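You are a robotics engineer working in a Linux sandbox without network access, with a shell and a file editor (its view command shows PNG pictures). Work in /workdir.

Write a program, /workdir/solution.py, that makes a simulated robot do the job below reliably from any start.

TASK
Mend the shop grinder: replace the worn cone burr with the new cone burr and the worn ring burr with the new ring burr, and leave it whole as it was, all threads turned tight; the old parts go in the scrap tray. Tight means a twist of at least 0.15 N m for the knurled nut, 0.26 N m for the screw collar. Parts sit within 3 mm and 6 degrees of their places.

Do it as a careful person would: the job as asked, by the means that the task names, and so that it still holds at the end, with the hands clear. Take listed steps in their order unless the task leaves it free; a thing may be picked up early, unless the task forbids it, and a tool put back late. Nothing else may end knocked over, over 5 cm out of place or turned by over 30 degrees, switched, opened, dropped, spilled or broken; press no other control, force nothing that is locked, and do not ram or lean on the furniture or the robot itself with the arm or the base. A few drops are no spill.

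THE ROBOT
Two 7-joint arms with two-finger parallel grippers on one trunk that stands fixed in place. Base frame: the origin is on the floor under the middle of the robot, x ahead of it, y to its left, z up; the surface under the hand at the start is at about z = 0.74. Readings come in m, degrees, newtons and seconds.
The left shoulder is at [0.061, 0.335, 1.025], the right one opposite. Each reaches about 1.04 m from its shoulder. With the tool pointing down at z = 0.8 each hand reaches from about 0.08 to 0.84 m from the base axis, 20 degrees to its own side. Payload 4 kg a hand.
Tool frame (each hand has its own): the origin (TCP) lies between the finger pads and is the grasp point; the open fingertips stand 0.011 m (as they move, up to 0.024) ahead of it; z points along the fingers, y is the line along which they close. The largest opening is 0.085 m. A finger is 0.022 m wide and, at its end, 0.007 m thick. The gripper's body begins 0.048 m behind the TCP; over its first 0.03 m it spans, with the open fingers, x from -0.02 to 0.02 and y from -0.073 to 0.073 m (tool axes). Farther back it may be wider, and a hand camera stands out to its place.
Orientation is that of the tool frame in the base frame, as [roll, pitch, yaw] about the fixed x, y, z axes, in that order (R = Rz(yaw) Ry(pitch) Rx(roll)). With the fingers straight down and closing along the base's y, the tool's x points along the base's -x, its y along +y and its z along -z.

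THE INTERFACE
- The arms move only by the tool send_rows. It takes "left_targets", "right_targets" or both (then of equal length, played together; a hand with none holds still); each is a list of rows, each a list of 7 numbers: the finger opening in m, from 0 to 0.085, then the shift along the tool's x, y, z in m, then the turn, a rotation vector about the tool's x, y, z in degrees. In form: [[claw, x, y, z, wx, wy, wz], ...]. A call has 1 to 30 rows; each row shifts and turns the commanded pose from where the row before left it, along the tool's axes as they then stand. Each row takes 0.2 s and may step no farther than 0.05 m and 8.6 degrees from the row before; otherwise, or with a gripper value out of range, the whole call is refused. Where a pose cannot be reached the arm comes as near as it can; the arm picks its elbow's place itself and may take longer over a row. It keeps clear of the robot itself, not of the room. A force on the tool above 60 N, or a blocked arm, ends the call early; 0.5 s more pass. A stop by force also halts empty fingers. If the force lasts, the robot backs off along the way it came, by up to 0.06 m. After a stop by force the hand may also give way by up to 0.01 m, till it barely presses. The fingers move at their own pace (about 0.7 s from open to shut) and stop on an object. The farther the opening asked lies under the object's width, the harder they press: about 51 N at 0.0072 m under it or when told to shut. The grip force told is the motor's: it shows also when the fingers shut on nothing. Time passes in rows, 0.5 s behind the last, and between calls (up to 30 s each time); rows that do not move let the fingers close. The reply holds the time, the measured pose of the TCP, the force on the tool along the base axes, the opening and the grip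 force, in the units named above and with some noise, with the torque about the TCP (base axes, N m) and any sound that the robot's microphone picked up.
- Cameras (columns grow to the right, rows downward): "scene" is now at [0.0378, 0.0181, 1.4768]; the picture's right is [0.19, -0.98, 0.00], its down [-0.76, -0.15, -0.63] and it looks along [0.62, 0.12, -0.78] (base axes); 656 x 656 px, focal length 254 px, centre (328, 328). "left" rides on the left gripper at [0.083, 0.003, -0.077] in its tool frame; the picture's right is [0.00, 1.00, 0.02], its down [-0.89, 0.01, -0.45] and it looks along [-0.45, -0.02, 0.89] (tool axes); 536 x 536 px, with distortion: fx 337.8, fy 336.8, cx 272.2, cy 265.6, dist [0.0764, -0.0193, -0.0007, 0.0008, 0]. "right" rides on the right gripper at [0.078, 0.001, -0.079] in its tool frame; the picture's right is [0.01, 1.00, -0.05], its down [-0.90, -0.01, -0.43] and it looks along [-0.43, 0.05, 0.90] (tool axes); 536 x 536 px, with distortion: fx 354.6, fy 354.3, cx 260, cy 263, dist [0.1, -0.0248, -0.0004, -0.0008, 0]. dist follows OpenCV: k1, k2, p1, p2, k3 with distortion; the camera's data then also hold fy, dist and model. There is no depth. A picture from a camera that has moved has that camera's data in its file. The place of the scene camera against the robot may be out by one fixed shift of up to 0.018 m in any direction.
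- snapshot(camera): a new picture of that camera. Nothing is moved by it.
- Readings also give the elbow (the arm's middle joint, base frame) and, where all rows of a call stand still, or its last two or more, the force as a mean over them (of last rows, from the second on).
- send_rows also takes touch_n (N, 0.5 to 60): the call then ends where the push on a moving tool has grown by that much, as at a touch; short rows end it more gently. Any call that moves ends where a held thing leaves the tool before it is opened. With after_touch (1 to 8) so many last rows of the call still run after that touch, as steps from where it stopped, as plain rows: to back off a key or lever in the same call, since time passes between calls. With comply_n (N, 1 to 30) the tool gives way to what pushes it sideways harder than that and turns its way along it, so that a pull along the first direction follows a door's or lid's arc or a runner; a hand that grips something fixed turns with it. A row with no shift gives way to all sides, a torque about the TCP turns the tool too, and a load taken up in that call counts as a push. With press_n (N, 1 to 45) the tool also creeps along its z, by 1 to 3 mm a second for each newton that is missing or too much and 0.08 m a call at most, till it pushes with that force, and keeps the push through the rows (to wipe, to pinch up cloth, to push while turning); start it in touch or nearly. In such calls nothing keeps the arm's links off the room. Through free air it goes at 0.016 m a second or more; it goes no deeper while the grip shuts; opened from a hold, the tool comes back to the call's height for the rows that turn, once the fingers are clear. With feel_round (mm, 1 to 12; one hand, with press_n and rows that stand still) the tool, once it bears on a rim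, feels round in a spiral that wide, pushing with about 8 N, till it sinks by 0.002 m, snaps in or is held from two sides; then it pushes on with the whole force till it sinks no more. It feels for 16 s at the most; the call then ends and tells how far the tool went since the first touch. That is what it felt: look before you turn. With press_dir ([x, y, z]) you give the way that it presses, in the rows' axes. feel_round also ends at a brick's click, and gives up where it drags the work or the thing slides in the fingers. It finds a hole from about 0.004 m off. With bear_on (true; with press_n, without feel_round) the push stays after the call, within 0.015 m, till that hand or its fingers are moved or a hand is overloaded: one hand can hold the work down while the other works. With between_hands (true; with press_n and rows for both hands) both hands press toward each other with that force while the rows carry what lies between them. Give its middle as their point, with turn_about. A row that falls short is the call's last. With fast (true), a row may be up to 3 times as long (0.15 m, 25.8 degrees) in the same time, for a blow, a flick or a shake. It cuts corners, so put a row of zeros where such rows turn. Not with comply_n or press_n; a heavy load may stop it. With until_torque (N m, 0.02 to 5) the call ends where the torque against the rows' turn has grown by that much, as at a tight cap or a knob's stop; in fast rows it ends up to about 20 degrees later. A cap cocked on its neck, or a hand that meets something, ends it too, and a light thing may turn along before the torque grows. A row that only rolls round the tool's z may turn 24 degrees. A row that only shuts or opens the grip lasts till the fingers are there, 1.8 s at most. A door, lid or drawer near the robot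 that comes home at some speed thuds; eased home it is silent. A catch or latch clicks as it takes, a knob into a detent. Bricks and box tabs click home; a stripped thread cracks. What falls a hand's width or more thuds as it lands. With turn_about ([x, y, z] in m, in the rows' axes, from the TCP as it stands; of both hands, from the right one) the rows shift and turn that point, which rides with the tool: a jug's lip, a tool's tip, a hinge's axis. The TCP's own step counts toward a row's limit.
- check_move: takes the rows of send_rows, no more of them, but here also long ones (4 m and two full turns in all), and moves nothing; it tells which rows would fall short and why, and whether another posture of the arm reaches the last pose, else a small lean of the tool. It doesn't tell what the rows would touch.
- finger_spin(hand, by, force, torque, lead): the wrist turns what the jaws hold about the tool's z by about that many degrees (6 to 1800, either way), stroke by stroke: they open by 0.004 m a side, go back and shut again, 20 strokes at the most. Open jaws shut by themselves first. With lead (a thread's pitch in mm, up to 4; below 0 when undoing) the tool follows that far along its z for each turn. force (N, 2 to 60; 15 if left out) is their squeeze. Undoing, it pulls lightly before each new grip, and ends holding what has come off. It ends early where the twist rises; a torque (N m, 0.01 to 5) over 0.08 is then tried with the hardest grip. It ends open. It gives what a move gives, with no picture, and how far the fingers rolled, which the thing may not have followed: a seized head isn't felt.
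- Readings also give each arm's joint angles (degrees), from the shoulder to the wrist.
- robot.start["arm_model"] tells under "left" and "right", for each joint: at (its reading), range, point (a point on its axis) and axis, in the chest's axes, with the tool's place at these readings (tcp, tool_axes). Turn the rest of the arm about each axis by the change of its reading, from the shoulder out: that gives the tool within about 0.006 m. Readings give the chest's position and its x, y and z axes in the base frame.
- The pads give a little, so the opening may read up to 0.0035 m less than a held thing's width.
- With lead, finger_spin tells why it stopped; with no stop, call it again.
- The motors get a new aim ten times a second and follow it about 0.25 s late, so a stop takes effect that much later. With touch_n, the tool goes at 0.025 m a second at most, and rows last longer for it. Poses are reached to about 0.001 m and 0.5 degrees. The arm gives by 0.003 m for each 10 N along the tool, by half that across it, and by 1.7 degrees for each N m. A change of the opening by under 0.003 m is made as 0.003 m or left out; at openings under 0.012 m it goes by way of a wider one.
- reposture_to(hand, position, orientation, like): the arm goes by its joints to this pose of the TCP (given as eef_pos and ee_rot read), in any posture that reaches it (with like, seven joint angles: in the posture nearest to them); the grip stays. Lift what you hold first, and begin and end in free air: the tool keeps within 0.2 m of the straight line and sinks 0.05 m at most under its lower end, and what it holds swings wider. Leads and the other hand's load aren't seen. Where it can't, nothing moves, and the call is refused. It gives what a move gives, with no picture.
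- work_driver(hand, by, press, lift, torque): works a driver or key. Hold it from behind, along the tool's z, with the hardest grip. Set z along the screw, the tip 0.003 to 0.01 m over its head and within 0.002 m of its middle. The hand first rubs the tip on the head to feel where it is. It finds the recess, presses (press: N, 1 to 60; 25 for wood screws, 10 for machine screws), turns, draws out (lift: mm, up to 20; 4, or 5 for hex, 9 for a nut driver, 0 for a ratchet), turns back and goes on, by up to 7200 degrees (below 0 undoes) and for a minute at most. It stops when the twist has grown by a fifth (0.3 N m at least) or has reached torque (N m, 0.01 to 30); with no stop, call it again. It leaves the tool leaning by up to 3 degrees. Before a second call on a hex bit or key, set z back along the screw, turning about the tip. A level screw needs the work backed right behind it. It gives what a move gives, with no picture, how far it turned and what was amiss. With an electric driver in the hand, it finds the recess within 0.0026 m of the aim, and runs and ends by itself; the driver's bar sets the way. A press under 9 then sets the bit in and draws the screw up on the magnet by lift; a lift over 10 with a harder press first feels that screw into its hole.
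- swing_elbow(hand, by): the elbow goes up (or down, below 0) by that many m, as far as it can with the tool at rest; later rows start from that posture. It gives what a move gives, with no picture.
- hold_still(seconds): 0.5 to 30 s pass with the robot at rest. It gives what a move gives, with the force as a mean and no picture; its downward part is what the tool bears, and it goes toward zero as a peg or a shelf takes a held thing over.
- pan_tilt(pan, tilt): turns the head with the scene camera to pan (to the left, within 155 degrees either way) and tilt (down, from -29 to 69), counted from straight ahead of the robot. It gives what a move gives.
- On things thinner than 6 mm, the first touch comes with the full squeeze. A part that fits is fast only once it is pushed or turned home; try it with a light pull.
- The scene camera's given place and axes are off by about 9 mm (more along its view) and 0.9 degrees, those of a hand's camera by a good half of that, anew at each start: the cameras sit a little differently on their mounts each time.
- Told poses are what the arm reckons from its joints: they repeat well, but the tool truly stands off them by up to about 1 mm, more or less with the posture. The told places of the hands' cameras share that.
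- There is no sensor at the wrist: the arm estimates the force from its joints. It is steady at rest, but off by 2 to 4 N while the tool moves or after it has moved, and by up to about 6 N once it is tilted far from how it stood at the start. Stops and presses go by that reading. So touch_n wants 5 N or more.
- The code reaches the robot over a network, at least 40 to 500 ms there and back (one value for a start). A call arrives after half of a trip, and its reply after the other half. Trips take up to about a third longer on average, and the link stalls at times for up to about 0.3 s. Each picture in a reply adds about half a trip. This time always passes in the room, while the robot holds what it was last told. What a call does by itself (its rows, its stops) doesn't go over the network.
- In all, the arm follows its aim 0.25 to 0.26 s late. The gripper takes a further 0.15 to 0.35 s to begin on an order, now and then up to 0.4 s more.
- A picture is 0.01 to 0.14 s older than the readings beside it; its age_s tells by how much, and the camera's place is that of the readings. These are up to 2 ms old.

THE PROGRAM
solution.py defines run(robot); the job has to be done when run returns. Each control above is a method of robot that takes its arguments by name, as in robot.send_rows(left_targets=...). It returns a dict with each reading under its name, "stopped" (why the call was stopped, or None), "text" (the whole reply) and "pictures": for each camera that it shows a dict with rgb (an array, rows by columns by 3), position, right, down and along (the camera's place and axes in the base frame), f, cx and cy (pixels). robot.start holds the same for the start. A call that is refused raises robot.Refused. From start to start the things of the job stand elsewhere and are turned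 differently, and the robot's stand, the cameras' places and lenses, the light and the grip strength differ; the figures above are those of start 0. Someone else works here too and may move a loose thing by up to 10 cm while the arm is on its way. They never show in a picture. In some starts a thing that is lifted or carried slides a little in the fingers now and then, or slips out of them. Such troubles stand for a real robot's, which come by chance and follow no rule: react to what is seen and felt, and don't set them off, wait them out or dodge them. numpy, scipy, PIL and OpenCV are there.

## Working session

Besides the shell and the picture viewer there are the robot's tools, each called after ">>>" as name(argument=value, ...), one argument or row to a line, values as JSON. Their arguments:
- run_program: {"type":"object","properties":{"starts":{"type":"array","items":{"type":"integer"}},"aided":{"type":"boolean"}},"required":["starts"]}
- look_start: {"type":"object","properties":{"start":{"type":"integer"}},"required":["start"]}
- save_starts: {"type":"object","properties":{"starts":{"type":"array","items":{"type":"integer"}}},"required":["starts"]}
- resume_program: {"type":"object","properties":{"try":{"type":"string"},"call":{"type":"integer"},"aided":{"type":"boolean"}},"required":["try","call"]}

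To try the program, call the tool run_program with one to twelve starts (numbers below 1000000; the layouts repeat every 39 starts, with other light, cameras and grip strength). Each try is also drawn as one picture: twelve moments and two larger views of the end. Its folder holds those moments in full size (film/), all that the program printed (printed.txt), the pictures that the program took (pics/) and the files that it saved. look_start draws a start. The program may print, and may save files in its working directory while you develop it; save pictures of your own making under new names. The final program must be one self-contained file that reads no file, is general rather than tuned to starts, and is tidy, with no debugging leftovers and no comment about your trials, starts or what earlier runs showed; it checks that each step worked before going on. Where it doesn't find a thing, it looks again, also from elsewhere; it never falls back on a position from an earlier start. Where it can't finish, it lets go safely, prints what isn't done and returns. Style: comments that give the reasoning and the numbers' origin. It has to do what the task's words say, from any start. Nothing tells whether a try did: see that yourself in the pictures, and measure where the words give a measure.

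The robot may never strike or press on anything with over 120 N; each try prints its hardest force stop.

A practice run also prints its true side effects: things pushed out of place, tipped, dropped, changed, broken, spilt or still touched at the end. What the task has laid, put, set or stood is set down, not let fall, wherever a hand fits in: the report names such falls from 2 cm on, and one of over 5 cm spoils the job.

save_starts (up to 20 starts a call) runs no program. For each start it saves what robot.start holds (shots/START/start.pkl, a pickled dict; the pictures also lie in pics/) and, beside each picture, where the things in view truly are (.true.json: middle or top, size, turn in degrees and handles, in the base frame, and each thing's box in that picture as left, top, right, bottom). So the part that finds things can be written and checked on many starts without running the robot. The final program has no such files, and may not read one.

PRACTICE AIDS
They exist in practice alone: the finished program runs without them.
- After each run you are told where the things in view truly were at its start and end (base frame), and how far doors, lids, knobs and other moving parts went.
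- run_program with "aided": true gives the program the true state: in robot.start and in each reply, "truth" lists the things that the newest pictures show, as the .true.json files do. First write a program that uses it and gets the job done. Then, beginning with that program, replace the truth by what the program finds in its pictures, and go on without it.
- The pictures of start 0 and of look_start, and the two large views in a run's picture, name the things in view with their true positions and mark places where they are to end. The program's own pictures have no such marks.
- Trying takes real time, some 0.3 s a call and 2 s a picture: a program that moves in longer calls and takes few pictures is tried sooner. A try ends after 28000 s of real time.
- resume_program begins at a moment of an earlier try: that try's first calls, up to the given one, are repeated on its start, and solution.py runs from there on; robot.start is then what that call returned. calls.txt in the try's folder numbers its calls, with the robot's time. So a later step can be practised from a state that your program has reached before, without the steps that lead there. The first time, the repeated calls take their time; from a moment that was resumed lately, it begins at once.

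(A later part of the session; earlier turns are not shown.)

```bash
cd /workdir && cat dev/src/40_arm.py dev/src/27_part.py
```

```text
# From the arm model: the wrist's middle lies 0.31 m behind the TCP and gets 0.735 m from the shoulder.
SHOULDER = np.array([0.061, 0.335, 1.025])
WRIST, REACH = 0.31, 0.72
OPEN = 85 * MM
# The last joint is at its stop when the hand camera points at the shoulder. `swing` is the hand's
# heading counted from there, to the left; it is kept this far inside one turn.
SWING_MIN, SWING_MAX = 30.0, 330.0
# Rows that turn faster than this make the arm throw its elbow out sideways.
TURN_STEP = 8.4


class Trouble(Exception):
    """A step has not worked out."""


class Arm:
    """One arm. Its rows count from the commanded pose, so that is kept beside the measured one."""

    def __init__(self, robot, side):
        self.robot, self.side = robot, side
        self.mirror = 1 if side == "left" else -1
        self.shoulder = SHOULDER * [1, self.mirror, 1]
        self.mount = np.zeros(6)
        self.claw = OPEN
        # The part in the jaws, its foot in the tool's frame, and its yaw less the hand's heading.
        self.held = self.hold = self.twist = None
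        self.read(robot.start)
        self.adopt()
        camera = View(robot.start["pictures"][side])
        self.eye = (camera.place - self.place) @ self.axes
        self.gaze = camera.axes[:, 2] @ self.axes

    def read(self, reply):
        """Take over the readings of a reply; returns why the call ended early, or None."""
        self.place = np.array(reply[self.side + "_eef_pos"], float)
        self.axes = Rotation.from_euler("xyz", reply[self.side + "_ee_rot"], degrees=True).as_matrix()
        self.width = reply[self.side + "_gripper_width"]
        self.elbow = np.array(reply[self.side + "_elbow"], float)
        self.rough_swing = 180 - self.mirror * reply[self.side + "_joint angles"][6]
        return reply.get("stopped") or ("out of reach" if "out of reach" in reply["text"] else None)

    def adopt(self):
        self.aim, self.aim_axes = self.place, self.axes

    def azimuth(self, place):
        return np.degrees(np.arctan2(place[1] - self.shoulder[1], place[0] - self.shoulder[0]))

    def least_lean(self, place):
        """How far the fingers must point outward for the wrist to stay within reach."""
        out = place - self.shoulder
        far = np.linalg.norm(out)
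        sine = np.clip((far ** 2 + WRIST ** 2 - REACH ** 2) / (2 * WRIST * far), -1, 1)
        return max(0.0, np.degrees(np.arcsin(out[2] / far) + np.arcsin(sine)))

    def posture(self, place, swing, lean=0.0):
        lean = max(lean, self.least_lean(place))
        return turn(UP * self.azimuth(place)) @ turn([0, -lean, 0]) @ turn(UP * swing) @ np.diag([-1.0, 1, -1])

    def attitude(self):
        """Swing and lean of the commanded pose."""
        own = turn(-UP * self.azimuth(self.aim)) @ self.aim_axes @ np.diag([-1.0, 1, -1])
        swing, _, lean = Rotation.from_matrix(own).as_euler("zxy", degrees=True)
        return self.rough_swing + wrap(swing - self.rough_swing), -lean

    def send(self, poses, **options):
        """Go through poses; returns why the robot stopped early, or None."""
        for first in range(0, len(poses), 30):
            begin, rows = self.aim, []
            for place, axes in poses[first:first + 30]:
                # The robot rounds each row; rounding here too keeps the error from adding up.
                shift = np.round((place - self.aim) @ self.aim_axes, 4)
                spin = np.round(Rotation.from_matrix(self.aim_axes.T @ axes).as_rotvec(degrees=True), 2)
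                self.aim, self.aim_axes = self.aim + self.aim_axes @ shift, self.aim_axes @ turn(spin)
                rows.append([float(value) for value in (self.claw, *shift, *spin)])
            reply = self.robot.send_rows(**{self.side + "_targets": rows}, **options)
            stopped = self.read(reply)
            if stopped and "row's line" in stopped:
                line = (self.aim - begin) / np.linalg.norm(self.aim - begin)
                self.aim = begin + line * (line @ (self.place - begin))
            elif stopped:
                self.adopt()
            if self.held and self.width < self.held.width - min(4 * MM, self.held.width / 2):
                self.held.rest(None)
                raise Trouble(f"the {self.part_with().name} slipped out of the fingers")
            if stopped:
                return stopped
        return None

    def reposture(self, place, swing, like):
        """Go to a pose by the joints, in the posture nearest to the angles given."""
        orientation = Rotation.from_matrix(self.posture(place, swing)).as_euler("xyz", degrees=True)
        self.read(self.robot.reposture_to(hand=self.side, position=place.tolist(),
                                          orientation=orientation.tolist(), like=like))
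        self.adopt()

    def elbow_at(self, place, swing):
        """Where the elbow stands, seen from above: half way out, and swung aside as the wrist rolls."""
        out = at(place - self.shoulder, 0)
        aside = 0.045 / np.linalg.norm(out) * (180 - swing) / 135
        return self.shoulder + out / 2 + aside * bearing(self.azimuth(place) + 90)

    def elbow_drift(self):
        """How far the elbow has wandered to the left of that."""
        return (self.elbow - self.elbow_at(self.place, self.rough_swing)) @ bearing(self.azimuth(self.place) + 90)

    def path(self, place, swing=None, lean=0.0, step=40 * MM):
        """Poses on the straight way to a place; swing and lean change evenly along it."""
        swing_now, lean_now = self.attitude()
        swing = swing_now if swing is None else swing
        turned = abs(swing - swing_now + self.azimuth(place) - self.azimuth(self.aim))
        turned += abs(max(lean, self.least_lean(place)) - lean_now)
        count = int(max(np.linalg.norm(place - self.aim) / step, turned / TURN_STEP))
        while True:
            count += 1
            marks = np.linspace([*self.aim, swing_now, lean_now], [*place, swing, lean], count + 1)
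            axes = Rotation.from_matrix([self.posture(m[:3], *m[3:]) for m in marks])
            # Whatever the pose now is off this family of postures fades out on the way.
            rest = (Rotation.from_matrix(self.aim_axes) * axes[0].inv()).as_rotvec()
            axes = Rotation.from_rotvec(np.linspace(rest, 0 * rest, count + 1)) * axes
            if np.degrees((axes[1:] * axes[:-1].inv()).magnitude().max()) <= TURN_STEP:
                return list(zip(marks[1:, :3], axes[1:].as_matrix()))

    def move(self, place, swing=None, lean=0.0, step=40 * MM, **options):
        return self.send(self.path(place, swing, lean, step), **options)

    def shift(self, place, step=20 * MM, **options):
        """Go straight to a place without turning."""
        count = int(np.linalg.norm(place - self.aim) / step) + 1
        return self.send([(mark, self.aim_axes) for mark in np.linspace(self.aim, place, count + 1)[1:]], **options)

    def tilt(self, pivot, degrees):
        """Turn slowly about the closing line, through a point of the tool's frame."""
        angles = np.linspace(0, degrees, abs(degrees) // 3 + 1)[1:]
        stopped = self.send([tilted(self.aim, self.aim_axes, pivot, angle) for angle in angles])
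        if stopped:
            raise Trouble(f"the arm was stopped ({stopped})")

    def feel(self, place, step=1.5 * MM):
        """Go straight toward a place; True if something is in the way, which is then pressed lightly.

        The force reading wanders by up to 4 N, so a touch counts only if the tool also stays
        behind when it is sent 2.5 mm (about 8 N) further.
        """
        way = (place - self.aim) / np.linalg.norm(place - self.aim)
        while way @ (place - self.aim) > 0.2 * MM and self.shift(place, step, touch_n=6):
            before = self.place
            self.shift(self.aim + way * 2.5 * MM)
            if way @ (self.place - before) < 1.4 * MM:
                return True
        return way @ (self.aim - self.place) > 2.5 * MM

    def jaws(self, opening):
        self.claw = float(np.clip(opening, 0, OPEN))
        self.shift(self.aim)

    def grip(self, part):
        """Shut the jaws on a part, 8 mm under its width for their full force; True if they find that width."""
        self.jaws(part.width - 8 * MM)
        dev('grip', part.name, round((self.width - part.width) / MM, 1))  #dev
        # The pads give a little; those of a leaning hand also reach down to where the cone is wider.
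        widest = part.width + 0.12 * MM * max(self.attitude()[1] - 5, 0)
        if part.face in ("side", "top"):
            widest = 2 * part.radius + MM
        if not part.width - 2.2 * MM < self.width < widest + 1.5 * MM:
            self.jaws(part.opening)
            return False
        self.held, self.twist = part, part.yaw - heading(self.axes)
        # Along the closing line the jaws have centred it; across that it stays as it stood.
        waist = (part.foot + UP * part.waist - self.place) @ self.axes
        waist[1] = part.in_jaws[1]
        self.hold = waist - part.waist * UP @ self.axes
        return True

    def held_foot(self):
        return self.place + self.axes @ self.hold

    def part_with(self):
        """Note where the held part is as it leaves the hand, and return it."""
        part, self.held = self.held, None
        part.foot, part.yaw = self.held_foot(), heading(self.axes) + self.twist
        return part

    def release(self):
        self.jaws(self.part_with().opening)

    def place_for(self, point, offset, swing, lean=0.0):
        """Place of the TCP that brings a point of the tool's frame to a point of the room."""
        place = point + UP * offset[2]
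        for _ in range(14):
            place = (place + point - self.posture(place, swing, lean) @ offset) / 2
        return place

    def viewpoint(self, target, distance, swing, lean=0.0):
        """Place of the TCP from which the camera looks straight at a target."""
        return self.place_for(target, self.eye + distance * self.gaze, swing, lean)

    def look(self):
        # A picture is up to 0.14 s old, so the arm first rests for a row.
        self.shift(self.aim)
        reply = self.robot.snapshot(camera=self.side)
        return View(reply["pictures"][self.side], self.mount)


def heading(axes):
    """Bearing that the hand faces, away from its camera."""
    return np.degrees(np.arctan2(-axes[0, 1], axes[1, 1]))


def tilted(place, axes, pivot, degrees):
    turned = axes @ turn([0, degrees, 0])
    return place + (axes - turned) @ pivot, turned


def hand_balls(opening):
    """Balls (x, y, z, radius in the tool's frame) that cover fingers, links, body, camera and wrist."""
    half = opening / 2 / MM
    side = np.array([(x, half + 4, z, 6) for x in (-6, 6) for z in (16, 4)]
                    + [(0, half + 10, -12, 12), (0, 0.6 * half + 30, -30, 18), (0, 53, -60, 20), (55, 30, -160, 18)])
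    middle = [(0, 0, -90, 40), (0, 0, -140, 40), (85, 0, -95, 28)] + [(0, 0, z, 48) for z in (-190, -250, -310)]
    return np.vstack([side, side * [1, -1, 1, 1], middle]) * MM


# The parts in the order in which they come off, in mm for a grinder of nominal size, as measured with
# the robot's cameras and jaws. After the rims and the bore come: the greatest radius; the height as
# felt; the foot's height over the table when seated; how far above its seat the part begins to engage; the width
# in the jaws; and how high over the foot the fingertips go, which keeps them off the part below.
KINDS = {
    "lid": ([(51.6, 6.5), (51.6, 9.7)], None, 52, 31, 236, 7, 24, 16),
    "hopper": ([(50, 86)], 46.5, 50, 86, 156, 8, 3.3, 61),
    "collar": ([(30, 0), (30, 18), (25.6, 48)], 21, 30, 47, 116, 7.5, 51.3, 29),
    "ring burr": ([(22.8, 22)], 18.6, 23, 22, 115, 6, 45.9, 11),
    "nut": ([(10.4, 0), (10.4, 16.5)], 3, 11, 16.5, 147, 9, 20.4, 4),
    "spacer": ([(9.5, 0), (9.5, 8)], 3.2, 10, 7.1, 139, 17, 18.9, 1.8),
    "cone burr": ([(11.2, 23.5)], None, 15, 23.3, 115, 41, 21.9, 12.6),
}
# The parts that can be stood up again after a fall: their profile, the bores in foot and top, and
# their tilt when they lie on their side. The nut and the spacer are the same both ways up.
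PROFILES = {
    "collar": ([(30, 0), (30, 23), (25.6, 24), (25.6, 48)], (27, 21), 99),
    "ring burr": ([(22.8, 0), (22.8, 22)], (16, 18.7), 90),
    "nut": ([(10.4, 0), (10.4, 16.5)], (0, 0), 90),
    "spacer": ([(9.5, 0), (9.5, 8)], (0, 0), 90),
    "cone burr": ([(14.9, 0), (13.8, 5), (11.7, 10), (11.2, 23.8)], (0, 0), 100),
}
EITHER_WAY = ("nut", "spacer")
# Pitch (mm), and the twist that the task calls tight (N m).
THREADS = {"nut": (1.0, 0.15), "collar": (0.75, 0.26)}
LONGEST_THREAD = 8 * MM   # the stud stands 10 mm over the spacer, and its end is chamfered


def tips_ahead(opening):
    """The fingers swing on links, so their tips come forward from 11 to 24 mm as they shut."""
    return np.sqrt(0.0571 ** 2 - (opening / 2 - 0.0054) ** 2) - 0.0324


class Part(Round):
    """A part of the grinder; `yaw` is how far it is turned from the way it sits in the grinder."""

    def __init__(self, kind, axis, scale, state=""):
        super().__init__(*KINDS[kind][:2])
        self.kind, self.name = kind, f"{state} {kind}".strip()
        self.home = None     # height of its foot in the grinder, as measured before it was taken off
        self.thread = 0.0    # how far it had to be unscrewed
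        self.scale = scale
        self.rest("foot")
        self.foot = axis + UP * self.seat

    def resize(self, scale):
        self.scale = scale
        self.radius, self.height, self.seat, self.entry, self.width, tips = np.array(KINDS[self.kind][2:]) * MM * scale
        # The point of the part's axis that is level with the pads, and where that lies in the tool's
        # frame. The hopper is wider than the jaws open, so it is taken by its wall.
        self.waist = tips + 5 * MM
        beside = 47.8 * MM * scale if self.kind == "hopper" else 0.0
        self.in_jaws = np.array([0, beside, tips_ahead(self.width) - 5 * MM])
        self.opening = self.width + 11 * MM

    def rest(self, face):
        """Take on the measures for resting on its "foot", "side" or "top"; None if that is not known."""
        self.resize(self.scale)
        self.face = face
        if face == "side":
            self.height, self.waist = 2 * self.radius, 0.375 * self.width
        elif face == "top":
            self.waist = self.height - 9 * MM
        if face in ("side", "top"):
            self.opening = 2 * self.radius + 13 * MM

    def poses(self, foot, step):
        """The ways in which it may rest at a place; those on its side differ by `step` degrees."""
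        poses = [Round(*KINDS[self.kind][:2], foot, self.scale)]
        if self.face != "foot" and self.kind in PROFILES:
            rims, bores, tilt = PROFILES[self.kind]
            ways = [(tilt, yaw) for yaw in range(0, 180, step)]
            if self.kind not in EITHER_WAY:
                ways += [(tilt, yaw + 180) for _, yaw in ways] + [(180, 0)]
            poses += [Fallen(rims, bores, *way, foot, self.scale) for way in ways]
        return poses
```

```bash
cd /workdir && sed -n 238,425p dev/src/50_job.py
```

```text
        if np.linalg.norm(last - self.axis) > 0.05:
            part.foot = last
            if self.inspect(part, last):
                return
        for number, half in enumerate((0.13, 0.13, 0.25, 0.4)):
            views = [self.overlook(last + 0.45 * half * bearing(side + 60 * number)) for side in (0, 120, 240)]
            for place in self.sightings(part, views, Grid(last, half, 1.5 * MM), 2, self.bench.parts):
                if self.inspect(part, place):
                    return
        part.rest(None)   # it may have been knocked over
        raise Trouble(f"the {part.name} is not to be found")

    # ---- Moving among the things on the table ----

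    def gap(self, place, axes, opening, but=None):
        """Room left around the hand, and what it holds, at a pose."""
        arm, balls = self.arm, hand_balls(opening)
        if arm.held:
            edge = rim(arm.hold, arm.held.radius, np.arange(16) * np.pi / 8)
            balls = np.vstack([balls, np.column_stack([edge, np.zeros(16)])])
        balls[:, :3] = place + balls[:, :3] @ axes.T
        return self.bench.gap(balls, but or arm.held) if self.bench else np.inf

    def room(self, place, swing, lean, opening, but=None):
        """The same for a posture, and for the arm too.

        The elbow is kept 7 cm inside the table's edge by the wall, and the wrist 0.3 m from the
        shoulder; nearer, the folded arm would strike out backward.
        """
        arm = self.arm
        axes = arm.posture(place, swing, lean)
        elbow = (arm.elbow_at(place, swing) - self.axis) @ bearing(self.back + 90)
        return min(self.gap(place, axes, opening, but), self.bench.left_edge - 0.07 - elbow,
                   np.linalg.norm(place - WRIST * axes[:, 2] - arm.shoulder) - 0.3)

    def best_swing(self, point, offset, opening, swings=SWINGS, lean=0.0, but=None):
        """The swing with least lean and most room; among equals, the one nearest mid-range."""
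        def merit(swing):
            place = self.arm.place_for(point, offset, swing, lean)
            room = self.room(place, swing, lean, opening, but)
            return min(room, 0.025) - self.arm.least_lean(place) * 5 * MM - abs(swing - 180) * 1e-5
        return max(swings, key=merit)

    def free_swings(self, place, room, lean=0.0):
        """The widest range of swings, a quarter turn at least, that leaves the open hand that much room
        at a place or as much as there is; and the room that it leaves."""
        gaps = np.array([self.room(place, swing, lean, OPEN) for swing in SWINGS])
        room = min(room, ndimage.minimum_filter1d(gaps, 7)[3:-3].max())
        runs, _ = ndimage.label(gaps >= room)
        return SWINGS[runs == np.argmax(np.bincount(runs)[1:]) + 1][[0, -1]], room

    def go(self, place, swing=None, lean=0.0, step=30 * MM):
        """A move through free air."""
        stopped = self.arm.move(place, swing, lean, step)
        if stopped:
            raise Trouble(f"the arm was stopped ({stopped})")

    def travel(self, place, swing, lean=0.0):
        """Go up, over and down to a place; over at the lowest level that clears everything."""
        arm = self.arm
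        way = [(arm.aim, arm.aim_axes)] + arm.path(place, swing, lean, 10 * MM)
        level = max(arm.aim[2], place[2])
        opening = max(arm.claw, arm.width)
        while min(self.gap(at(mark, level), axes, opening) for mark, axes in way) < MARGIN:
            level += 10 * MM
            if level > self.axis[2] + TALLEST + 0.12:
                break
        dev('travel', place, swing, lean, 'level', round(level - self.axis[2], 3))  #dev
        if level > arm.aim[2] + MM:
            self.go(at(arm.aim, level), *arm.attitude())
        self.go(at(place, level), swing, lean)
        if level < place[2] + MM:
            return
        if self.gap(place, arm.aim_axes, opening) > 0:
            self.go(place, swing, lean)
        elif arm.feel(place, 5 * MM):
            arm.shift(arm.aim + UP * 10 * MM)

    def lower(self, place, beyond=0.0):
        """Come down to a place, or a little beyond; True if something bore the hand up."""
        arm = self.arm
        way = (place - arm.aim) / np.linalg.norm(place - arm.aim)
        # The joints stick by up to a millimetre; what they lag is made up for on the last stretch.
        for short in (16 * MM, 8 * MM):
            if way @ (place - arm.aim) > short + MM:
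                if arm.feel(place - way * short, 5 * MM):
                    return True
                axes = arm.aim_axes
                arm.adopt()
                arm.send([(place - way * (short - 2 * MM), axes)])
        return arm.feel(place + way * beyond)

    def withdraw(self, part):
        """Draw the open fingers back over the part's top."""
        arm = self.arm
        self.go(arm.aim - arm.aim_axes[:, 2] * (part.height - part.waist + 0.03), *arm.attitude(), 10 * MM)

    def take_hold(self, part, swing, lean=0.0):
        """Lower the open fingers around a part and grip it; False, with the hand drawn back, if that fails."""
        arm = self.arm
        place = arm.place_for(part.foot + UP * part.waist, part.in_jaws, swing, lean)
        dev('pick', part.name, swing, lean, self.room(place, swing, lean, part.opening, part))  #dev
        arm.claw = part.opening
        self.travel(place - arm.posture(place, swing, lean)[:, 2] * (part.height - part.waist + 0.04), swing, lean)
        if self.lower(place):
            arm.shift(arm.place + UP * 2 * MM)   # the fingertips come forward as they shut
        while arm.place[2] - place[2] < 4.5 * MM:
            if arm.grip(part):
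                return True
            arm.shift(arm.aim + UP * 2.5 * MM)   # fingers that are too deep shut on what is wider below
        self.withdraw(part)
        return False

    def check_hold(self):
        """See whether the held part has slid down in the fingers, and allow for it. This is good to a millimetre."""
        arm, part = self.arm, self.arm.held
        view = arm.look()
        # From so near the clear hopper hardly shows, but the knob of the finger guard inside it does.
        rims = ([(8, 72)], None) if part.kind == "hopper" else KINDS[part.kind][:2]
        slides = np.arange(-3, 15, 0.5) * MM
        scores = [Round(*rims, arm.held_foot() - UP * slide, part.scale).snap([view], MM, 0.5 * MM) for slide in slides]
        slide = slides[np.argmax(scores)]
        dev('slide', part.name, slide / MM, max(scores))  #dev
        if max(scores) > 0.33 and slide > 1.75 * MM:
            arm.hold = arm.hold - slide * UP @ arm.axes

    def sunk_to(self, height):
        """Whether the foot of the held part is below a height; a part that has slid stops the hand early."""
        if self.arm.held_foot()[2] > height:
            self.check_hold()
        return self.arm.held_foot()[2] <= height

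    # ---- Work on the table ----

    def approach(self, part, missed):
        """Swing and lean for taking a part from the table; the hand leans only where reach or room demand it."""
        arm = self.arm
        waist = part.foot + UP * part.waist
        swings = SWINGS[np.abs(wrap(SWINGS - missed, 180)) > 25] if missed else SWINGS
        if part.face == "side":
            # The jaws close across it.
            swings = (part.yaw - arm.azimuth(waist)) % 180 + np.array([0, 180])
            swings = swings[(swings > SWING_MIN) & (swings < SWING_MAX)]
        elif part.kind in ("lid", "hopper"):
            # The wrist must have enough of its turn left to put these back the way they were.
            swings = swings[np.abs(wrap(swings + arm.azimuth(waist) - arm.azimuth(self.axis) - part.yaw - 180)) < 135]
        least = arm.least_lean(waist + UP * 0.025)
        ways = []
        for lean in np.arange(least, max(least + 1, 46), 15):
            # A standing part needs the closing line level.
            choice = [180] if lean > 8 and part.face != "side" else swings
            swing = self.best_swing(waist, part.in_jaws, part.opening, choice, lean, part)
            room = self.room(arm.place_for(waist, part.in_jaws, swing, lean), swing, lean, part.opening, part)
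            ways.append((min(room, 0) - 0.3 * MM * lean, swing, lean))
        return max(ways)[1:]

    def pick_up(self, part):
        """Take a part from the table, so that both it and the hand are upright."""
        arm, missed = self.arm, None
        for _ in range(ATTEMPTS + 2):
            self.locate(part)
            swing, lean = self.approach(part, missed)
            if not self.take_hold(part, swing, lean):
                missed = swing
                continue
            self.go(arm.aim + UP * 0.02, swing, lean, 10 * MM)
            if lean:
                self.park(lean, [swing])   # where an upright hand gets at it
            elif part.face != "foot":
                self.tip_over(part)
            else:
                return
        raise Trouble(f"the {part.name} could not be picked up")

    def tipping_room(self, spot, swing):
        """Room for the hand, and reach for the wrist, while the hand tilts both ways over a place."""
        arm, part = self.arm, self.arm.held
        upright = arm.place_for(spot, arm.hold, swing)
        rooms = [MARGIN]
        for angle in (-TIP, 0, TIP):
            place, axes = tilted(upright, arm.posture(upright, swing), part.in_jaws, angle)
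            wrist = place - WRIST * axes[:, 2]
            far = np.linalg.norm(wrist - arm.shoulder)
            rooms += [self.gap(place, axes, part.opening), (far - 0.3) / 6, (REACH - far) / 3,
                      self.bench.left_edge - 0.1 - (wrist - self.axis) @ bearing(self.back + 90)]
        return min(rooms)

    def tip_over(self, part):
```

```bash
cd /workdir && cat dev/src/25_round.py dev/src/30_bench.py
```

```text
class Round:
    """An upright round part, known by its level rims.

    `rims` are (radius, height over the foot) in mm at scale 1; `bore` is the radius of a hole in
    the top. Of the rims only the stretches that bound the part in a picture are used.
    """

    face = "foot"   # what it rests on

    def __init__(self, rims, bore=None, foot=None, scale=1.0):
        self.rims, self.bore = np.array(rims) * MM, bore and bore * MM
        self.foot, self.scale = foot, scale
        self.yaw, self.traces = 0.0, []

    @property
    def top(self):
        return self.foot + UP * self.scale * self.rims[:, 1].max()

    def outline(self, view):
        """Radius, height and angles of each stretch of rim that should show as an edge."""
        angles = np.arange(72) * np.pi / 36
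        eye = (view.place - self.foot) / self.scale
        stretches = [(self.bore, self.rims[:, 1].max(), angles[::2])] if self.bore else []
        for radius, height in self.rims:
            points = rim(UP * height, radius, angles)
            clear = np.ones(len(angles), bool)
            for other, level in self.rims[self.rims[:, 1] != height]:
                crossing = points + (eye - points) * (level - height) / (eye[2] - height)
                clear &= np.hypot(crossing[:, 0], crossing[:, 1]) > other
            if clear.any():
                stretches.append((radius, height, angles[clear]))
        return stretches

    def contour(self, view):
        """The same in metres: the height of each stretch, its points about the axis, and which way they face."""
        return [(height * self.scale, rim(0, radius * self.scale, angles), angles)
                for radius, height, angles in self.outline(view)]

    def match(self, view, grid):
        """For each cell, the share of the outline that has an edge along it if the part stands there."""
        total, count = np.zeros(grid.shape), 0
        for height, points, angles in self.contour(view):
            cells = np.round(points[:, :2] / grid.cell).astype(int)
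            reach = np.abs(cells).max() + 1
            doubled = view.edges(grid.widened(reach), self.foot[2] + height)
            for (i, j), angle in zip(cells + reach, angles):
                total += (doubled[i:i + grid.shape[0], j:j + grid.shape[1]] * complex(np.exp(-2j * angle))).real
            count += len(angles)
        return total / count

    def snap(self, views, half, cell=MM):
        """Shift sideways to where the views match best; returns how well they do."""
        grid = Grid(self.foot, half, cell)
        xy, score = grid.best(np.mean([self.match(view, grid) for view in views], 0))
        self.foot = at(xy, self.foot[2])
        return score

    def likeness(self, view, half):
        """The best match of this outline in any size: how good it is, and a Round of that size and place."""
        guesses = [Round(self.rims / MM, None, self.foot, scale) for scale in np.arange(0.85, 1.3, 0.02)]
        scores = [guess.snap([view], half) for guess in guesses]
        return max(scores), guesses[np.argmax(scores)]

    def trace(self, views, band):
        """Collect the strongest edge within `band` of each point of the outline."""
        self.traces = []
        for view in views:
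            radii, heights, angles = np.concatenate(
                [np.broadcast_arrays(*stretch) for stretch in self.outline(view)], axis=1)
            grain = view.grain(self.top)
            offsets = np.arange(-1, 1.001, 0.02) * max(band, 2 * grain)
            outward = rim(0, 1, angles)[:, None]
            points = self.foot + self.scale * (outward * radii[:, None, None] + UP * heights[:, None, None])
            points = points + outward * offsets[:, None]
            inner, shown = view.sample(view.smooth, points - outward * grain * 0.7)
            outer, _ = view.sample(view.smooth, points + outward * grain * 0.7)
            step = ndimage.gaussian_filter1d(np.linalg.norm(outer - inner, axis=-1), 0.4 * grain / np.diff(offsets)[0])
            peak = step.argmax(1)
            good = shown.all(1) & (peak > 3) & (peak < len(offsets) - 4) & (step.max(1) > 6)
            if good.any():
                rays = view.rays(view.project(points[good, peak[good]]))
                self.traces.append((view, rays, radii[good], heights[good], len(good)))

    def misfits(self):
        """How far the traced points lie off the outline, in pixels, view by view."""
        out = []
        for view, rays, radii, heights, _ in self.traces:
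            off = view.hit(rays, self.foot[2] + self.scale * heights[:, None]) - self.foot
            out.append((np.hypot(off[:, 0], off[:, 1]) - self.scale * radii) / view.grain(self.top))
        return out

    def support(self):
        """Share of the outline that was found in its place, view by view."""
        return [np.sum(np.abs(misfit) < 0.8) / trace[-1] for misfit, trace in zip(self.misfits(), self.traces)]


class Fallen(Round):
    """A round part on its side or its top; `foot` is the point of the ground under its middle.

    `rims` are its whole profile and `bores` the radii of the holes in its foot and its top. Its top
    is tilted by `tilt` degrees toward the bearing `yaw`.
    """

    def __init__(self, rims, bores, tilt, yaw, foot, scale):
        super().__init__(rims, None, foot, scale)
        self.bores, self.yaw = np.array(bores) * MM, yaw
        self.face = "top" if tilt > 135 else "side"
        self.axes = turn(UP * yaw) @ turn([0, tilt, 0])

    def contour(self, view):
        """Its silhouette and the bore that faces the camera, cast on the level plane through its middle."""
        length, dot = self.rims[-1, 1], self.rims[0, 0] / 50

        def circle(radius, height):
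            return self.scale * rim(UP * (height - length / 2), radius, np.arange(36) * np.pi / 18) @ self.axes.T

        def border(*bodies):
            mask = np.zeros((300, 300), np.uint8)
            for points in bodies:
                cast = view.hit((middle + points - view.place) @ view.axes, middle[2]) - middle
                cv2.fillConvexPoly(mask, cv2.convexHull(np.int32(cast[:, :2] / dot + 150.5)), 1)
            line = cv2.findContours(mask, cv2.RETR_EXTERNAL, cv2.CHAIN_APPROX_NONE)[0][0][::5, 0]
            along = np.roll(line, 1, 0) - np.roll(line, -1, 0)
            return middle[2] - self.foot[2], (line - 150) * dot, np.arctan2(along[:, 0], -along[:, 1])

        circles = np.array([circle(*values) for values in self.rims])
        middle = self.foot - UP * circles[..., 2].min()
        lines = [border(*np.hstack([circles[:-1], circles[1:]]))]
        facing = (view.place - middle) @ self.axes[:, 2] / np.linalg.norm(view.place - middle)
        if abs(facing) > 0.25 and self.bores.any():
            lines.append(border(circle(self.bores[int(facing > 0)], length * (facing > 0))))
        return lines

    def match(self, view, grid):
        """The silhouette changes with the line of sight, so a wide grid is done tile by tile."""
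        def tile(xy):
            there = copy(self)
            there.foot = at(xy, self.foot[2])
            return there.match(view, Grid(there.foot, 30 * grid.cell, grid.cell))

        if max(grid.shape) <= 61:
            return super().match(view, grid)
        tiles = Grid(grid.centre, np.array(grid.shape) * grid.cell / 2, 61 * grid.cell)
        score = np.block([[tile(xy) for xy in row] for row in tiles.xy])
        i, j = (np.array(score.shape) - grid.shape) // 2
        return score[i:i + grid.shape[0], j:j + grid.shape[1]]


def adjust(parts, views, bands, height_doubt, scale_doubt, mount=None):
    """Fit the parts' places and sizes to their edges in the views, and with them the camera's mount."""
    begin = np.concatenate([[*part.foot, part.scale] for part in parts])
    doubt = np.tile([0.02, 0.02, height_doubt, scale_doubt], len(parts))
    steps = np.zeros(len(begin))
    if mount is not None:
        # The task puts the hand cameras about 5 mm (more along the view) and half a degree off.
        begin, doubt = np.append(begin, np.zeros(6)), np.append(doubt, [4 * MM, 4 * MM, 10 * MM, 0.5, 0.5, 0.5])
        steps = np.append(steps, mount / doubt[-6:])

    def misfits(steps):
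        values = begin + steps * doubt
        for index, part in enumerate(parts):
            part.foot, part.scale = values[4 * index:4 * index + 3], values[4 * index + 3]
        if mount is not None:
            mount[:] = values[-6:]
        off = np.concatenate([[0.0]] + [misfit for part in parts for misfit in part.misfits()])
        # Stray edges are let go of smoothly; neighbouring points err alike, so they count for less.
        return np.append(off / np.sqrt(1 + (off / 0.7) ** 2), steps)

    for band in bands:
        for part in parts if band else []:
            part.trace(views, band)
        steps = least_squares(misfits, steps, diff_step=None, max_nfev=25).x
        misfits(steps)


TALLEST = 0.3   # over the table: the grinder, the leaflets and bottles all end below this


def disc(size):
    return cv2.getStructuringElement(cv2.MORPH_ELLIPSE, (size, size))


def bare_ground(view, axis):
    """Masks of the pixels that show the bare table, and the table or its mat; `axis` is the grinder's foot."""
    light = view.tone.mean(-1)
    tint = cv2.GaussianBlur(view.tone - light[..., None], (0, 0), 1.8)
    slope = cv2.GaussianBlur(np.hypot(*np.gradient(cv2.GaussianBlur(light, (0, 0), 0.8))), (0, 0), 1.0)
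    rays = view.rays(np.dstack(np.indices(light.shape)[::-1]))

    def from_axis(height):
        return np.linalg.norm((view.hit(rays, axis[2] + height) - axis)[:, :2], axis=1).reshape(light.shape)

    # The lid is as grey and even as the table. The table is what is so all around the grinder,
    # and lighter than the fingers.
    slope[from_axis(0.255) < 0.065] = 1
    near = (from_axis(0) < 0.26) & (slope < 0.02) & (np.linalg.norm(tint, axis=-1) < 0.3)
    if near.sum() < 3000:
        return np.zeros((2, *light.shape), bool)
    near &= light > np.percentile(light[near], 80) - 0.4
    tint, light = tint - np.median(tint[near], 0), light - np.median(light[near])
    even = (slope < np.clip(3.2 * np.median(slope[near]), 0.011, 0.022)) & (light < 0.3)
    grey = even & (light > -0.5) & (np.linalg.norm(tint, axis=-1) < 0.09)
    green = even & (light > -0.95) & (np.linalg.norm(tint - [-0.05, 0.065, -0.015], axis=-1) < 0.06)

    # Of a glass little shows but the thin dark line of its rim, so all below such a line is left out.
    lines = (cv2.morphologyEx(light, cv2.MORPH_BLACKHAT, disc(7)) > 0.25) & (cv2.dilate(np.uint8(grey), disc(13)) > 0)
    lines = rays[wide_patches(lines, 60).ravel()]
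    glass = np.zeros(light.shape, np.uint8)
    for top in view.hit(lines, axis[2] + 0.1):
        ends = view.project([top, at(top, axis[2])]).astype(int)
        cv2.line(glass, ends[0].tolist(), ends[1].tolist(), 1)

    table, mat = (cv2.morphologyEx(np.uint8(mask > glass), cv2.MORPH_OPEN, disc(11)) for mask in (grey, green))
    table = ndimage.binary_propagation(near & wide_patches(table, 9000), mask=table)
    return table, table | wide_patches(mat, 2500)


def wide_patches(mask, area):
    labels, _ = ndimage.label(mask, np.ones((3, 3)))
    return (labels > 0) & (np.bincount(labels.ravel()) > area)[labels]


def carve(views, grid, axis):
    """Greatest height that things can have over each cell: wherever a view sees the ground, its ray is free."""
    heights = np.full(grid.shape, TALLEST)
    on_table = np.zeros(grid.shape, bool)
    for view in views:
        table, ground = np.uint8(bare_ground(view, axis))
        on_table |= np.logical_and(*view.sample(table, grid.points(axis[2])))
        for level in np.arange(0, TALLEST, 0.01):
            free = np.logical_and(*view.sample(ground, grid.points(axis[2] + level)))
            heights[free] = np.minimum(heights[free], level)
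    return heights, on_table


class Bench:
    """What stands on the table: a map of heights for all that stays put, and the parts as cylinders."""

    def __init__(self, views, axis, back, tray, parts):
        self.views, self.axis, self.parts = views, axis, parts
        self.grid = Grid(axis + [0.02, -0.05, 0], [0.38, 0.48], 4 * MM)
        self.heights, self.bare = carve(views, self.grid, axis)
        ahead, aside = self.offsets(axis, back)
        # Beyond the table stand walls, except in front of it.
        self.left_edge = np.percentile(aside[self.bare], 99.8)
        self.heights[ahead < np.percentile(ahead[self.bare], 1) + 0.015] = 0
        # Carving overrates the things that are known better: the burrs, the tray, and the grinder's
        # plate with its tabs, its spout, body and shaft.
        for part in parts:
            self.heights[self.grid.distances(part.foot) < part.radius + 0.014] = 0
        self.heights[self.under(tray, 0.014)] = 0
        self.heights[(np.abs(ahead + 0.02) < 0.1) & (np.abs(aside) < 0.095)] = 0
        self.heights[(np.abs(ahead + 0.02) < 0.085) & (np.abs(aside) < 0.07)] = 0.012
        self.heights[(np.abs(ahead + 0.05) < 0.055) & (np.abs(aside) < 0.016)] = 0.115
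        self.heights[self.grid.distances(axis) < 0.058] = 0.125
        self.heights[self.grid.distances(axis) < 0.008] = 0.172
        self.set_tray(tray)

    def offsets(self, middle, direction):
        return np.moveaxis((self.grid.points(0) - middle) @ np.transpose([direction, np.cross(UP, direction)]), -1, 0)

    def under(self, tray, margin=0.0):
        middle, direction, (length, width) = tray
        along, across = np.abs(self.offsets(middle, direction))
        return (along < length + margin) & (across < width + margin)

    def was_there(self, shape, score):
        """Whether something stood at a shape's place, or matched it about as well, when the map was made."""
        near = Grid(shape.foot, 3 * MM, 1.5 * MM)
        return (self.heights[self.grid.index(shape.foot)] > 0.015
                or sum(shape.match(view, near).max() > 0.8 * score for view in self.views) >= 2)

    def in_tray(self, part):
        return self.under(self.tray, -part.radius / 2)[self.grid.index(part.foot)]

    def set_tray(self, tray):
        self.tray = tray
        heights = np.where(self.under(tray) & ~self.under(tray, -5 * MM), TRAY_HEIGHT, self.heights)
        levels = np.arange(0, TALLEST + 0.1, self.grid.cell)
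        self.room = ndimage.distance_transform_edt(heights[..., None] <= levels, self.grid.cell)

    def gap(self, balls, but=None):
        """Least distance from some balls (x, y, z, radius) to anything on the table but one part."""
        points = balls[:, :3]
        levels = np.clip(np.round((points[:, 2] - self.axis[2]) / self.grid.cell), 0, self.room.shape[2] - 1)
        gaps = self.room[(*self.grid.index(points), levels.astype(int))]
        for part in self.parts:
            if part is not but:
                off = points - part.foot
                beyond = [np.hypot(off[:, 0], off[:, 1]) - part.radius, off[:, 2] - part.height]
                gaps = np.minimum(gaps, np.hypot(*np.maximum(beyond, 0)))
        return (gaps - balls[:, 3]).min()

    def spots(self, part, shoulder):
        """Bare places for a part, the best first: near the grinder, with room for the hand around.

        An upright hand gets 0.69 m from the shoulder; nearer than 0.38 m the elbow starts to wander.
        """
        bare = self.bare & ~self.under(self.tray)
        slack = [ndimage.distance_transform_edt(bare, self.grid.cell) - part.radius - 0.02,
                 self.room[..., int(0.1 / self.grid.cell)] - 0.09,
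                 2 * (0.685 - self.grid.distances(shoulder)), (self.grid.distances(shoulder) - 0.38) / 4]
        for other in self.parts:
            if other is not part:
                between = self.grid.distances(other.foot) - part.radius - other.radius
                slack += [between - 0.03, (between - 0.025 - 0.6 * max(part.height, other.height)) / 3]
        score = 20 * np.minimum(np.min(slack, 0), 0) - self.grid.distances(self.axis)
        worst = score.max() - 0.3
        while score.max() > worst:
            xy, _ = self.grid.best(score)
            score[self.grid.distances(xy) < 0.02] = -np.inf
            yield at(xy, self.axis[2])
```

```bash
cd /workdir && cat dev/src/10_view.py dev/src/20_find.py; cat dev/build.sh dev/drill.py dev/drl.py dev/wrap.py
```

```text
from copy import copy

import cv2
import numpy as np
from scipy import ndimage
from scipy.optimize import least_squares
from scipy.spatial.transform import Rotation

MM = 0.001
UP = np.array([0.0, 0.0, 1.0])


def at(xy, z):
    return np.array([xy[0], xy[1], z], float)


def bearing(degrees):
    """Level unit vector that points this many degrees left of the base's x."""
    return np.array([np.cos(np.radians(degrees)), np.sin(np.radians(degrees)), 0.0])


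def wrap(degrees, period=360.0):
    return (degrees + period / 2) % period - period / 2


def turn(vector):
    """Rotation matrix of a rotation vector in degrees."""
    return Rotation.from_rotvec(vector, degrees=True).as_matrix()


def rim(centre, radius, angles):
    """Points of a level circle."""
    return centre + np.multiply.outer(radius, np.stack([np.cos(angles), np.sin(angles), 0 * angles], -1))


class Grid:
    """Square cells on a level plane; the first index runs along x, the second along y."""

    def __init__(self, centre, half, cell):
        self.centre, self.cell = centre, cell
        n = np.round(np.broadcast_to(half, 2) / cell).astype(int)
        self.corner = np.asarray(centre[:2]) - n * cell
        self.shape = tuple(2 * n + 1)
        self.xy = self.corner + cell * np.stack(np.indices(self.shape), -1)

    def widened(self, cells):
        return Grid(self.centre, (np.array(self.shape) // 2 + cells) * self.cell, self.cell)

    def points(self, z):
        return np.dstack([self.xy, np.full(self.shape, z)])

    def index(self, points):
        ij = np.round((np.asarray(points)[..., :2] - self.corner) / self.cell).astype(int)
        ij = np.clip(ij, 0, np.array(self.shape) - 1)
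        return ij[..., 0], ij[..., 1]

    def distances(self, point):
        return np.linalg.norm(self.xy - point[:2], axis=-1)

    def best(self, score):
        ij = np.unravel_index(np.argmax(score), self.shape)
        return self.xy[ij], score[ij]


class View:
    """A picture with its camera.

    `mount` is how far the camera truly sits from its told place: a shift (m) and a turn (degrees)
    in its own axes. All views of one camera share the array, so a calibration corrects them all.
    """

    def __init__(self, picture, mount=np.zeros(6)):
        self.told_place = np.asarray(picture["position"], float)
        self.told_axes = np.array([picture["right"], picture["down"], picture["along"]], float).T
        self.focal = np.array([picture["f"], picture.get("fy", picture["f"])], float)
        self.middle = np.array([picture["cx"], picture["cy"]], float)
        self.dist = np.asarray(picture.get("dist", np.zeros(5)), float)
        self.mount = mount
        self.smooth = cv2.GaussianBlur(np.asarray(picture["rgb"], np.float32), (0, 0), 0.7)
        # Differences of the colours' logarithm do not depend on exposure or colour cast.
        self.tone = np.log(self.smooth + 12)

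    @property
    def place(self):
        return self.told_place + self.told_axes @ self.mount[:3]

    @property
    def axes(self):
        return self.told_axes @ turn(self.mount[3:])

    def project(self, points):
        """Pixels of points; those behind the camera or far outside its lens land off the picture."""
        q = (np.asarray(points) - self.place) @ self.axes
        depth = np.maximum(q[..., 2], 1e-3)
        x, y = q[..., 0] / depth, q[..., 1] / depth
        r2 = x * x + y * y
        k1, k2, p1, p2, k3 = self.dist
        gain = 1 + r2 * (k1 + r2 * (k2 + r2 * k3))
        u = x * gain + 2 * p1 * x * y + p2 * (r2 + 2 * x * x)
        v = y * gain + 2 * p2 * x * y + p1 * (r2 + 2 * y * y)
        pixels = np.stack([u, v], -1) * self.focal + self.middle
        return np.where((r2 < 3)[..., None], pixels, -99.0)

    def rays(self, pixels):
        """Directions of pixels in the camera's own axes."""
        lens = np.array([[self.focal[0], 0, self.middle[0]], [0, self.focal[1], self.middle[1]], [0, 0, 1]])
        flat = cv2.undistortPoints(np.asarray(pixels, float).reshape(-1, 1, 2), lens, self.dist)[:, 0]
        return np.column_stack([flat, np.ones(len(flat))])

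    def hit(self, rays, z):
        """Where rays meet the level plane at height z."""
        place, rays = self.place, rays @ self.axes.T
        return place + rays * ((z - place[2]) / rays[:, 2:])

    def grain(self, point):
        """Size of a pixel at a point."""
        return np.linalg.norm(point - self.place) / self.focal[0]

    def sample(self, image, points):
        """Values of an image of this view at a 2-d array of points, and which of them it shows."""
        pixels = self.project(points).astype(np.float32)
        shown = np.all((pixels > 1) & (pixels < np.array(image.shape[1::-1]) - 2), -1)
        return cv2.remap(image, pixels, None, cv2.INTER_LINEAR, borderMode=cv2.BORDER_REPLICATE), shown

    def edges(self, grid, z):
        """Edges on a level plane, as complex numbers of length up to 1 with twice the edge's angle.

        Doubling the angle makes light-to-dark and dark-to-light alike. Each edge counts against the
        strongest one beside it; steps of under 3 % a pixel are grain and soft shadow.
        """
        pixel = self.grain(at(grid.centre, z)) / grid.cell
        tone, shown = self.sample(self.tone, grid.points(z))
        dx, dy = np.gradient(tone, axis=(0, 1))
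        power = ndimage.maximum_filter((dx ** 2 + dy ** 2).mean(-1), 2 * int(pixel + 1) + 1)
        doubled = ((dx + 1j * dy) ** 2).mean(-1)
        return shown * doubled / np.sqrt((power + (0.03 / max(pixel, 1)) ** 2) * (np.abs(doubled) + 1e-9))


TRAY_HEIGHT = 30 * MM


def find_grinder(view, table, centre, half):
    """Where the grinder's colours stack up: a tan knob amid a dark disc, high over a green body."""
    grid = Grid(centre, half, 3 * MM)

    def layer(height, blur):
        tone, shown = view.sample(view.tone, grid.points(table + height))
        return *cv2.split(cv2.GaussianBlur(tone, (0, 0), blur)), shown

    def around(values):
        """Sorted values 38 mm out: clear of the knob and inside the lid's rim."""
        steps = np.round(rim(0, 38 * MM / grid.cell, np.arange(12) * np.pi / 6)[:, :2]).astype(int)
        return np.sort([np.roll(values, step, (0, 1)) for step in steps], 0)

    red, green, blue, shown = layer(270 * MM, 1.2)
    lid_red, lid_green, lid_blue, _ = layer(256 * MM, 1.2)
    body_red, body_green, _, _ = layer(90 * MM, 2)
    score = np.minimum.reduce([2 * ndimage.maximum_filter(body_green - body_red, 21) - 2 * around(lid_green - lid_red)[6],
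                               red - around(lid_red)[-3],
                               red - blue - around(lid_red - lid_blue)[-3],
                               2 * (green - blue - around(lid_green - lid_blue)[-3]),
                               3 * (red - green - around(lid_red - lid_green)[-3])])
    return grid.best(np.where(shown, score, -1))


def find_box(views, centre, nearest, farthest):
    """A level rectangle around a point: the bearings of its four sides and how far off they lie."""
    grid = Grid(centre, 1.5 * farthest, farthest / 80)
    edges = sum(view.edges(grid, centre[2]) for view in views)
    bearings = np.arange(0, 360, 0.5)
    offsets = np.arange(nearest, farthest, grid.cell)
    along = np.linspace(-nearest, nearest, 31)[:, None]
    lines = np.array([(edges[grid.index(centre + offsets[:, None, None] * bearing(side) + along * bearing(side + 90))]
                       * np.exp(-2j * np.radians(side))).real.mean(1) for side in bearings])
    fit = ndimage.gaussian_filter1d(lines.max(1).reshape(4, -1).sum(0), 4, mode="wrap")
    sides = np.argmax(fit) + len(fit) * np.arange(4)
    return bearings[sides], offsets[lines[sides].argmax(1)]


def find_tray(view, centre):
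    """Middle, lengthwise direction and half size of the red tray if the view shows all of it, else None."""
    grid = Grid(centre, 0.3, 2 * MM)
    tone, shown = view.sample(view.tone, grid.points(centre[2] + TRAY_HEIGHT))
    redness = cv2.GaussianBlur(tone[..., 0] - tone[..., 1], (0, 0), 1)
    red = shown & (redness > 0.45 + np.median(view.tone[..., 0] - view.tone[..., 1]))
    inside = ndimage.binary_erosion(shown, iterations=2)
    red = ndimage.binary_opening(ndimage.binary_fill_holes(red), iterations=3)
    for contour in cv2.findContours(np.uint8(red), cv2.RETR_EXTERNAL, cv2.CHAIN_APPROX_NONE)[0]:
        cells = contour[:, 0, ::-1]
        middle, size, angle = cv2.minAreaRect(np.float32(cells))
        short, long = np.sort(size) * grid.cell
        filled = cv2.contourArea(contour) > 0.88 * size[0] * size[1]
        if filled and inside[tuple(cells.T)].all() and 0.09 < short < 0.135 and 0.125 < long < 0.18:
            return (at(grid.corner + grid.cell * np.array(middle), centre[2]),
                    bearing(angle + 90 * np.argmax(size)), np.array([long, short]) / 2)
    return None
#!/bin/bash
# dev/build.sh [final]
cd /workdir
if [ "$1" = final ]; then cat dev/src/*.py | grep -v '#dev$' > solution.py; else cat dev/src/*.py dev/wrap.py $1 > solution.py; fi
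python -m py_compile solution.py && wc -l solution.py; rm -rf __pycache__


# ---- dev: topple each part on purpose after it is parked, and have the program stand it up again ----
def _drill(self, part, rng):
    arm = self.arm
    for k in range(2 if 'burr' in part.kind else 1):
        dev('DRILL', part.name, k)
        self.carry(part, lambda: None)
        self.tip_over(part); part.rest(None)
        if k:
            self.locate(part)
            part.yaw += 180
            swing, lean = self.approach(part, None)
            if part.face == 'side' and not lean and self.take_hold(part, swing, lean):
                self.go(arm.aim + UP * 0.02, swing, lean, 10 * MM)
                self.tip_over(part); part.rest(None)
        part.foot = part.foot + 0.06 * bearing(rng.uniform(0, 360))
        dev('DRILL recover', part.name, k)
        self.carry(part, self.park)
        dev('DRILL done', part.name, k, self.robot.truth[_NAMES.get(part.name, part.name)].get('tilt'))
def _mend(self):
    rng = np.random.default_rng(1)
    old, new = self.survey()
    fresh = {part.kind: part for part in old + new}
    def drill(part):
        try: _drill(self, part, rng)
        except Trouble as t:
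            dev('DRILL failed', part.name, t); self.stand_back()
    for part in old:
        if part.kind == "collar": self.find_axis(fresh["nut"])
        if fresh[part.kind] is part:
            self.carry(part, self.park)
        else: self.discard(part)
    for k in ('nut', 'cone burr', 'ring burr', 'spacer', 'collar'): drill(fresh[k])
    for part in list(reversed(old))[:5]:
        fresh[part.kind].home = part.home
        self.carry(fresh[part.kind], self.put_on)
Mender.mend = _mend
def print(*a): dev('PRINT', *a)
ATTEMPTS = 2
import re,sys,glob
N={'lid': 'hopper lid', 'hopper': 'bean hopper', 'collar': 'screw collar', 'nut': 'knurled nut', 'spacer': 'spacer ring'}
for f in sorted(glob.glob(f'runs/{sys.argv[1]}*/log.txt')):
    print('==',f); T={}; on=False; out=[]; quiet=0
    for n,l in enumerate(open(f),1):
        l=l.rstrip()
        m=re.match(r' += (.*) (\[.*?\]) yaw (\S+) tilt (\S+)',l)
        if m: T[m.group(1)]=m.group(4)
        if l.startswith('DRILL'):
            on='done' not in l and 'failed' not in l
            out.append(('\n' if on and 'recover' not in l else '')+('|R' if 'recover' in l else f'{n}:'+l[6:]))
        elif l.startswith('PRINT'): out.append('<'+l.split(', as ')[-1][:50]+'>')
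        elif on and l.startswith('inspect') and ' dz' not in l:
            name=re.match(r'inspect ([a-z ]+) ',l).group(1); d=eval(l[l.index('{'):])
            out.append('.' if max(d.values())<0.42 else f"[{T.get(N.get(name,name))}:"+' '.join(f'{k[0]}{round(v*100)}' for k,v in sorted(d.items(),key=lambda x:-x[1]))+']')
        elif on and l.startswith('pick'): out.append('p%.0f/%.0f'%tuple(map(float,l.split()[-3:-1])))
        elif on and l.startswith('grip'): out.append('g'+l.split()[-1])
        elif on and l.startswith('set '): out.append('s%.0f'%float(l.rstrip('] ').split()[-1])+('' if 'True' in l else 'F'))
        elif 'out of reach' in l or 'short' in l: out.append('!reach')
    print(' '.join(out)[:int(sys.argv[2]) if len(sys.argv)>2 else 2600])


# ---- development wrapper ----
import pickle as _pickle, builtins as _b, traceback as _tb, time as _time
_log = open('log.txt', 'w')
def dev(*a): _b.print(*[round(float(x), 4) if isinstance(x, (float, np.floating)) else np.round(x, 2) if isinstance(x, list) else x for x in a], file=_log, flush=True)
def print(*a): dev('PRINT', *a); _b.print(*a)
class _Proxy:
    def __init__(s, r):
        s.r = r; s.start = r.start; s.Refused = r.Refused; s.n = 0; s.last = {}; s.truth = {}
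        s.f = open('replies.pkl', 'wb'); s.keep('start', {}, r.start)
    def keep(s, name, kw, d):
        e = dict(d); e['pictures'] = {c: {k: v for k, v in p.items() if k != 'rgb'} for c, p in (d.get('pictures') or {}).items()}
        _pickle.dump((name, kw, e), s.f); s.f.flush()
        o = {k: v for k, v in kw.items() if 'targets' not in k}
        rows = kw.get('left_targets')
        if 'left_eef_pos' in d and name != 'snapshot':
            extra = [l for l in d['text'].split('\n') if l and not l.startswith(('left_', 'right_', 'chest', 'head', 'clock', 'left joints allow', 'right joints allow', 'stops so far')) and l != d.get('stopped')]
            dev(f"  {s.n} {name[:4]} n={len(rows) if rows else ''} c={round(rows[0][0]*1000,1) if rows else ''} {o or ''} t={d['clock']} p={d['left_eef_pos']} r={d['left_ee_rot']} w={d['left_gripper_width']} g={d['left_grip_force']} F={d['left_contact_force']} T={d['left_wrist_torque']} q3={d['left_joint angles'][2]} {(d.get('stopped') or '')[:70]} {extra or ''}".replace(', ', ' '))
        else: dev(f"  {s.n} {name} {o}")
        for t in d.get('truth') or []:
            if 'centre' not in t: continue
            s.truth[t['name']] = t
            line = f"{t['name']} {t.get('centre', t.get('top'))} yaw {t['yaw']} tilt {t.get('tilt')} {t.get('foot_top_z')}"
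            if s.last.get(t['name']) != line: dev('        =', line)
            s.last[t['name']] = line
    def __getattr__(s, name):
        def call(**kw):
            d = getattr(s.r, name)(**kw); s.n += 1; s.keep(name, kw, d); return d
        return call
_run = run
def run(robot):
    t = _time.time()
    try: _run(_Proxy(robot))
    except Exception: dev(_tb.format_exc()); raise
    finally: dev('real', _time.strftime('%H:%M:%S', _time.gmtime(t)), round(_time.time() - t), 'cpu', round(_time.process_time()))
np.set_printoptions(precision=4, suppress=True, linewidth=200)
_NAMES = {'lid': 'hopper lid', 'hopper': 'bean hopper', 'collar': 'screw collar', 'nut': 'knurled nut', 'spacer': 'spacer ring'}
def versus(m, part):
    t = m.robot.truth.get(_NAMES.get(part.name, part.name))
    dev('VS', part.name, part.foot, np.round((part.foot - at(t['centre'], t['foot_top_z'][0])) / MM, 1) if t else '')
def dump(name, *a): _pickle.dump(a, open(name + '.pkl', 'wb'))
```

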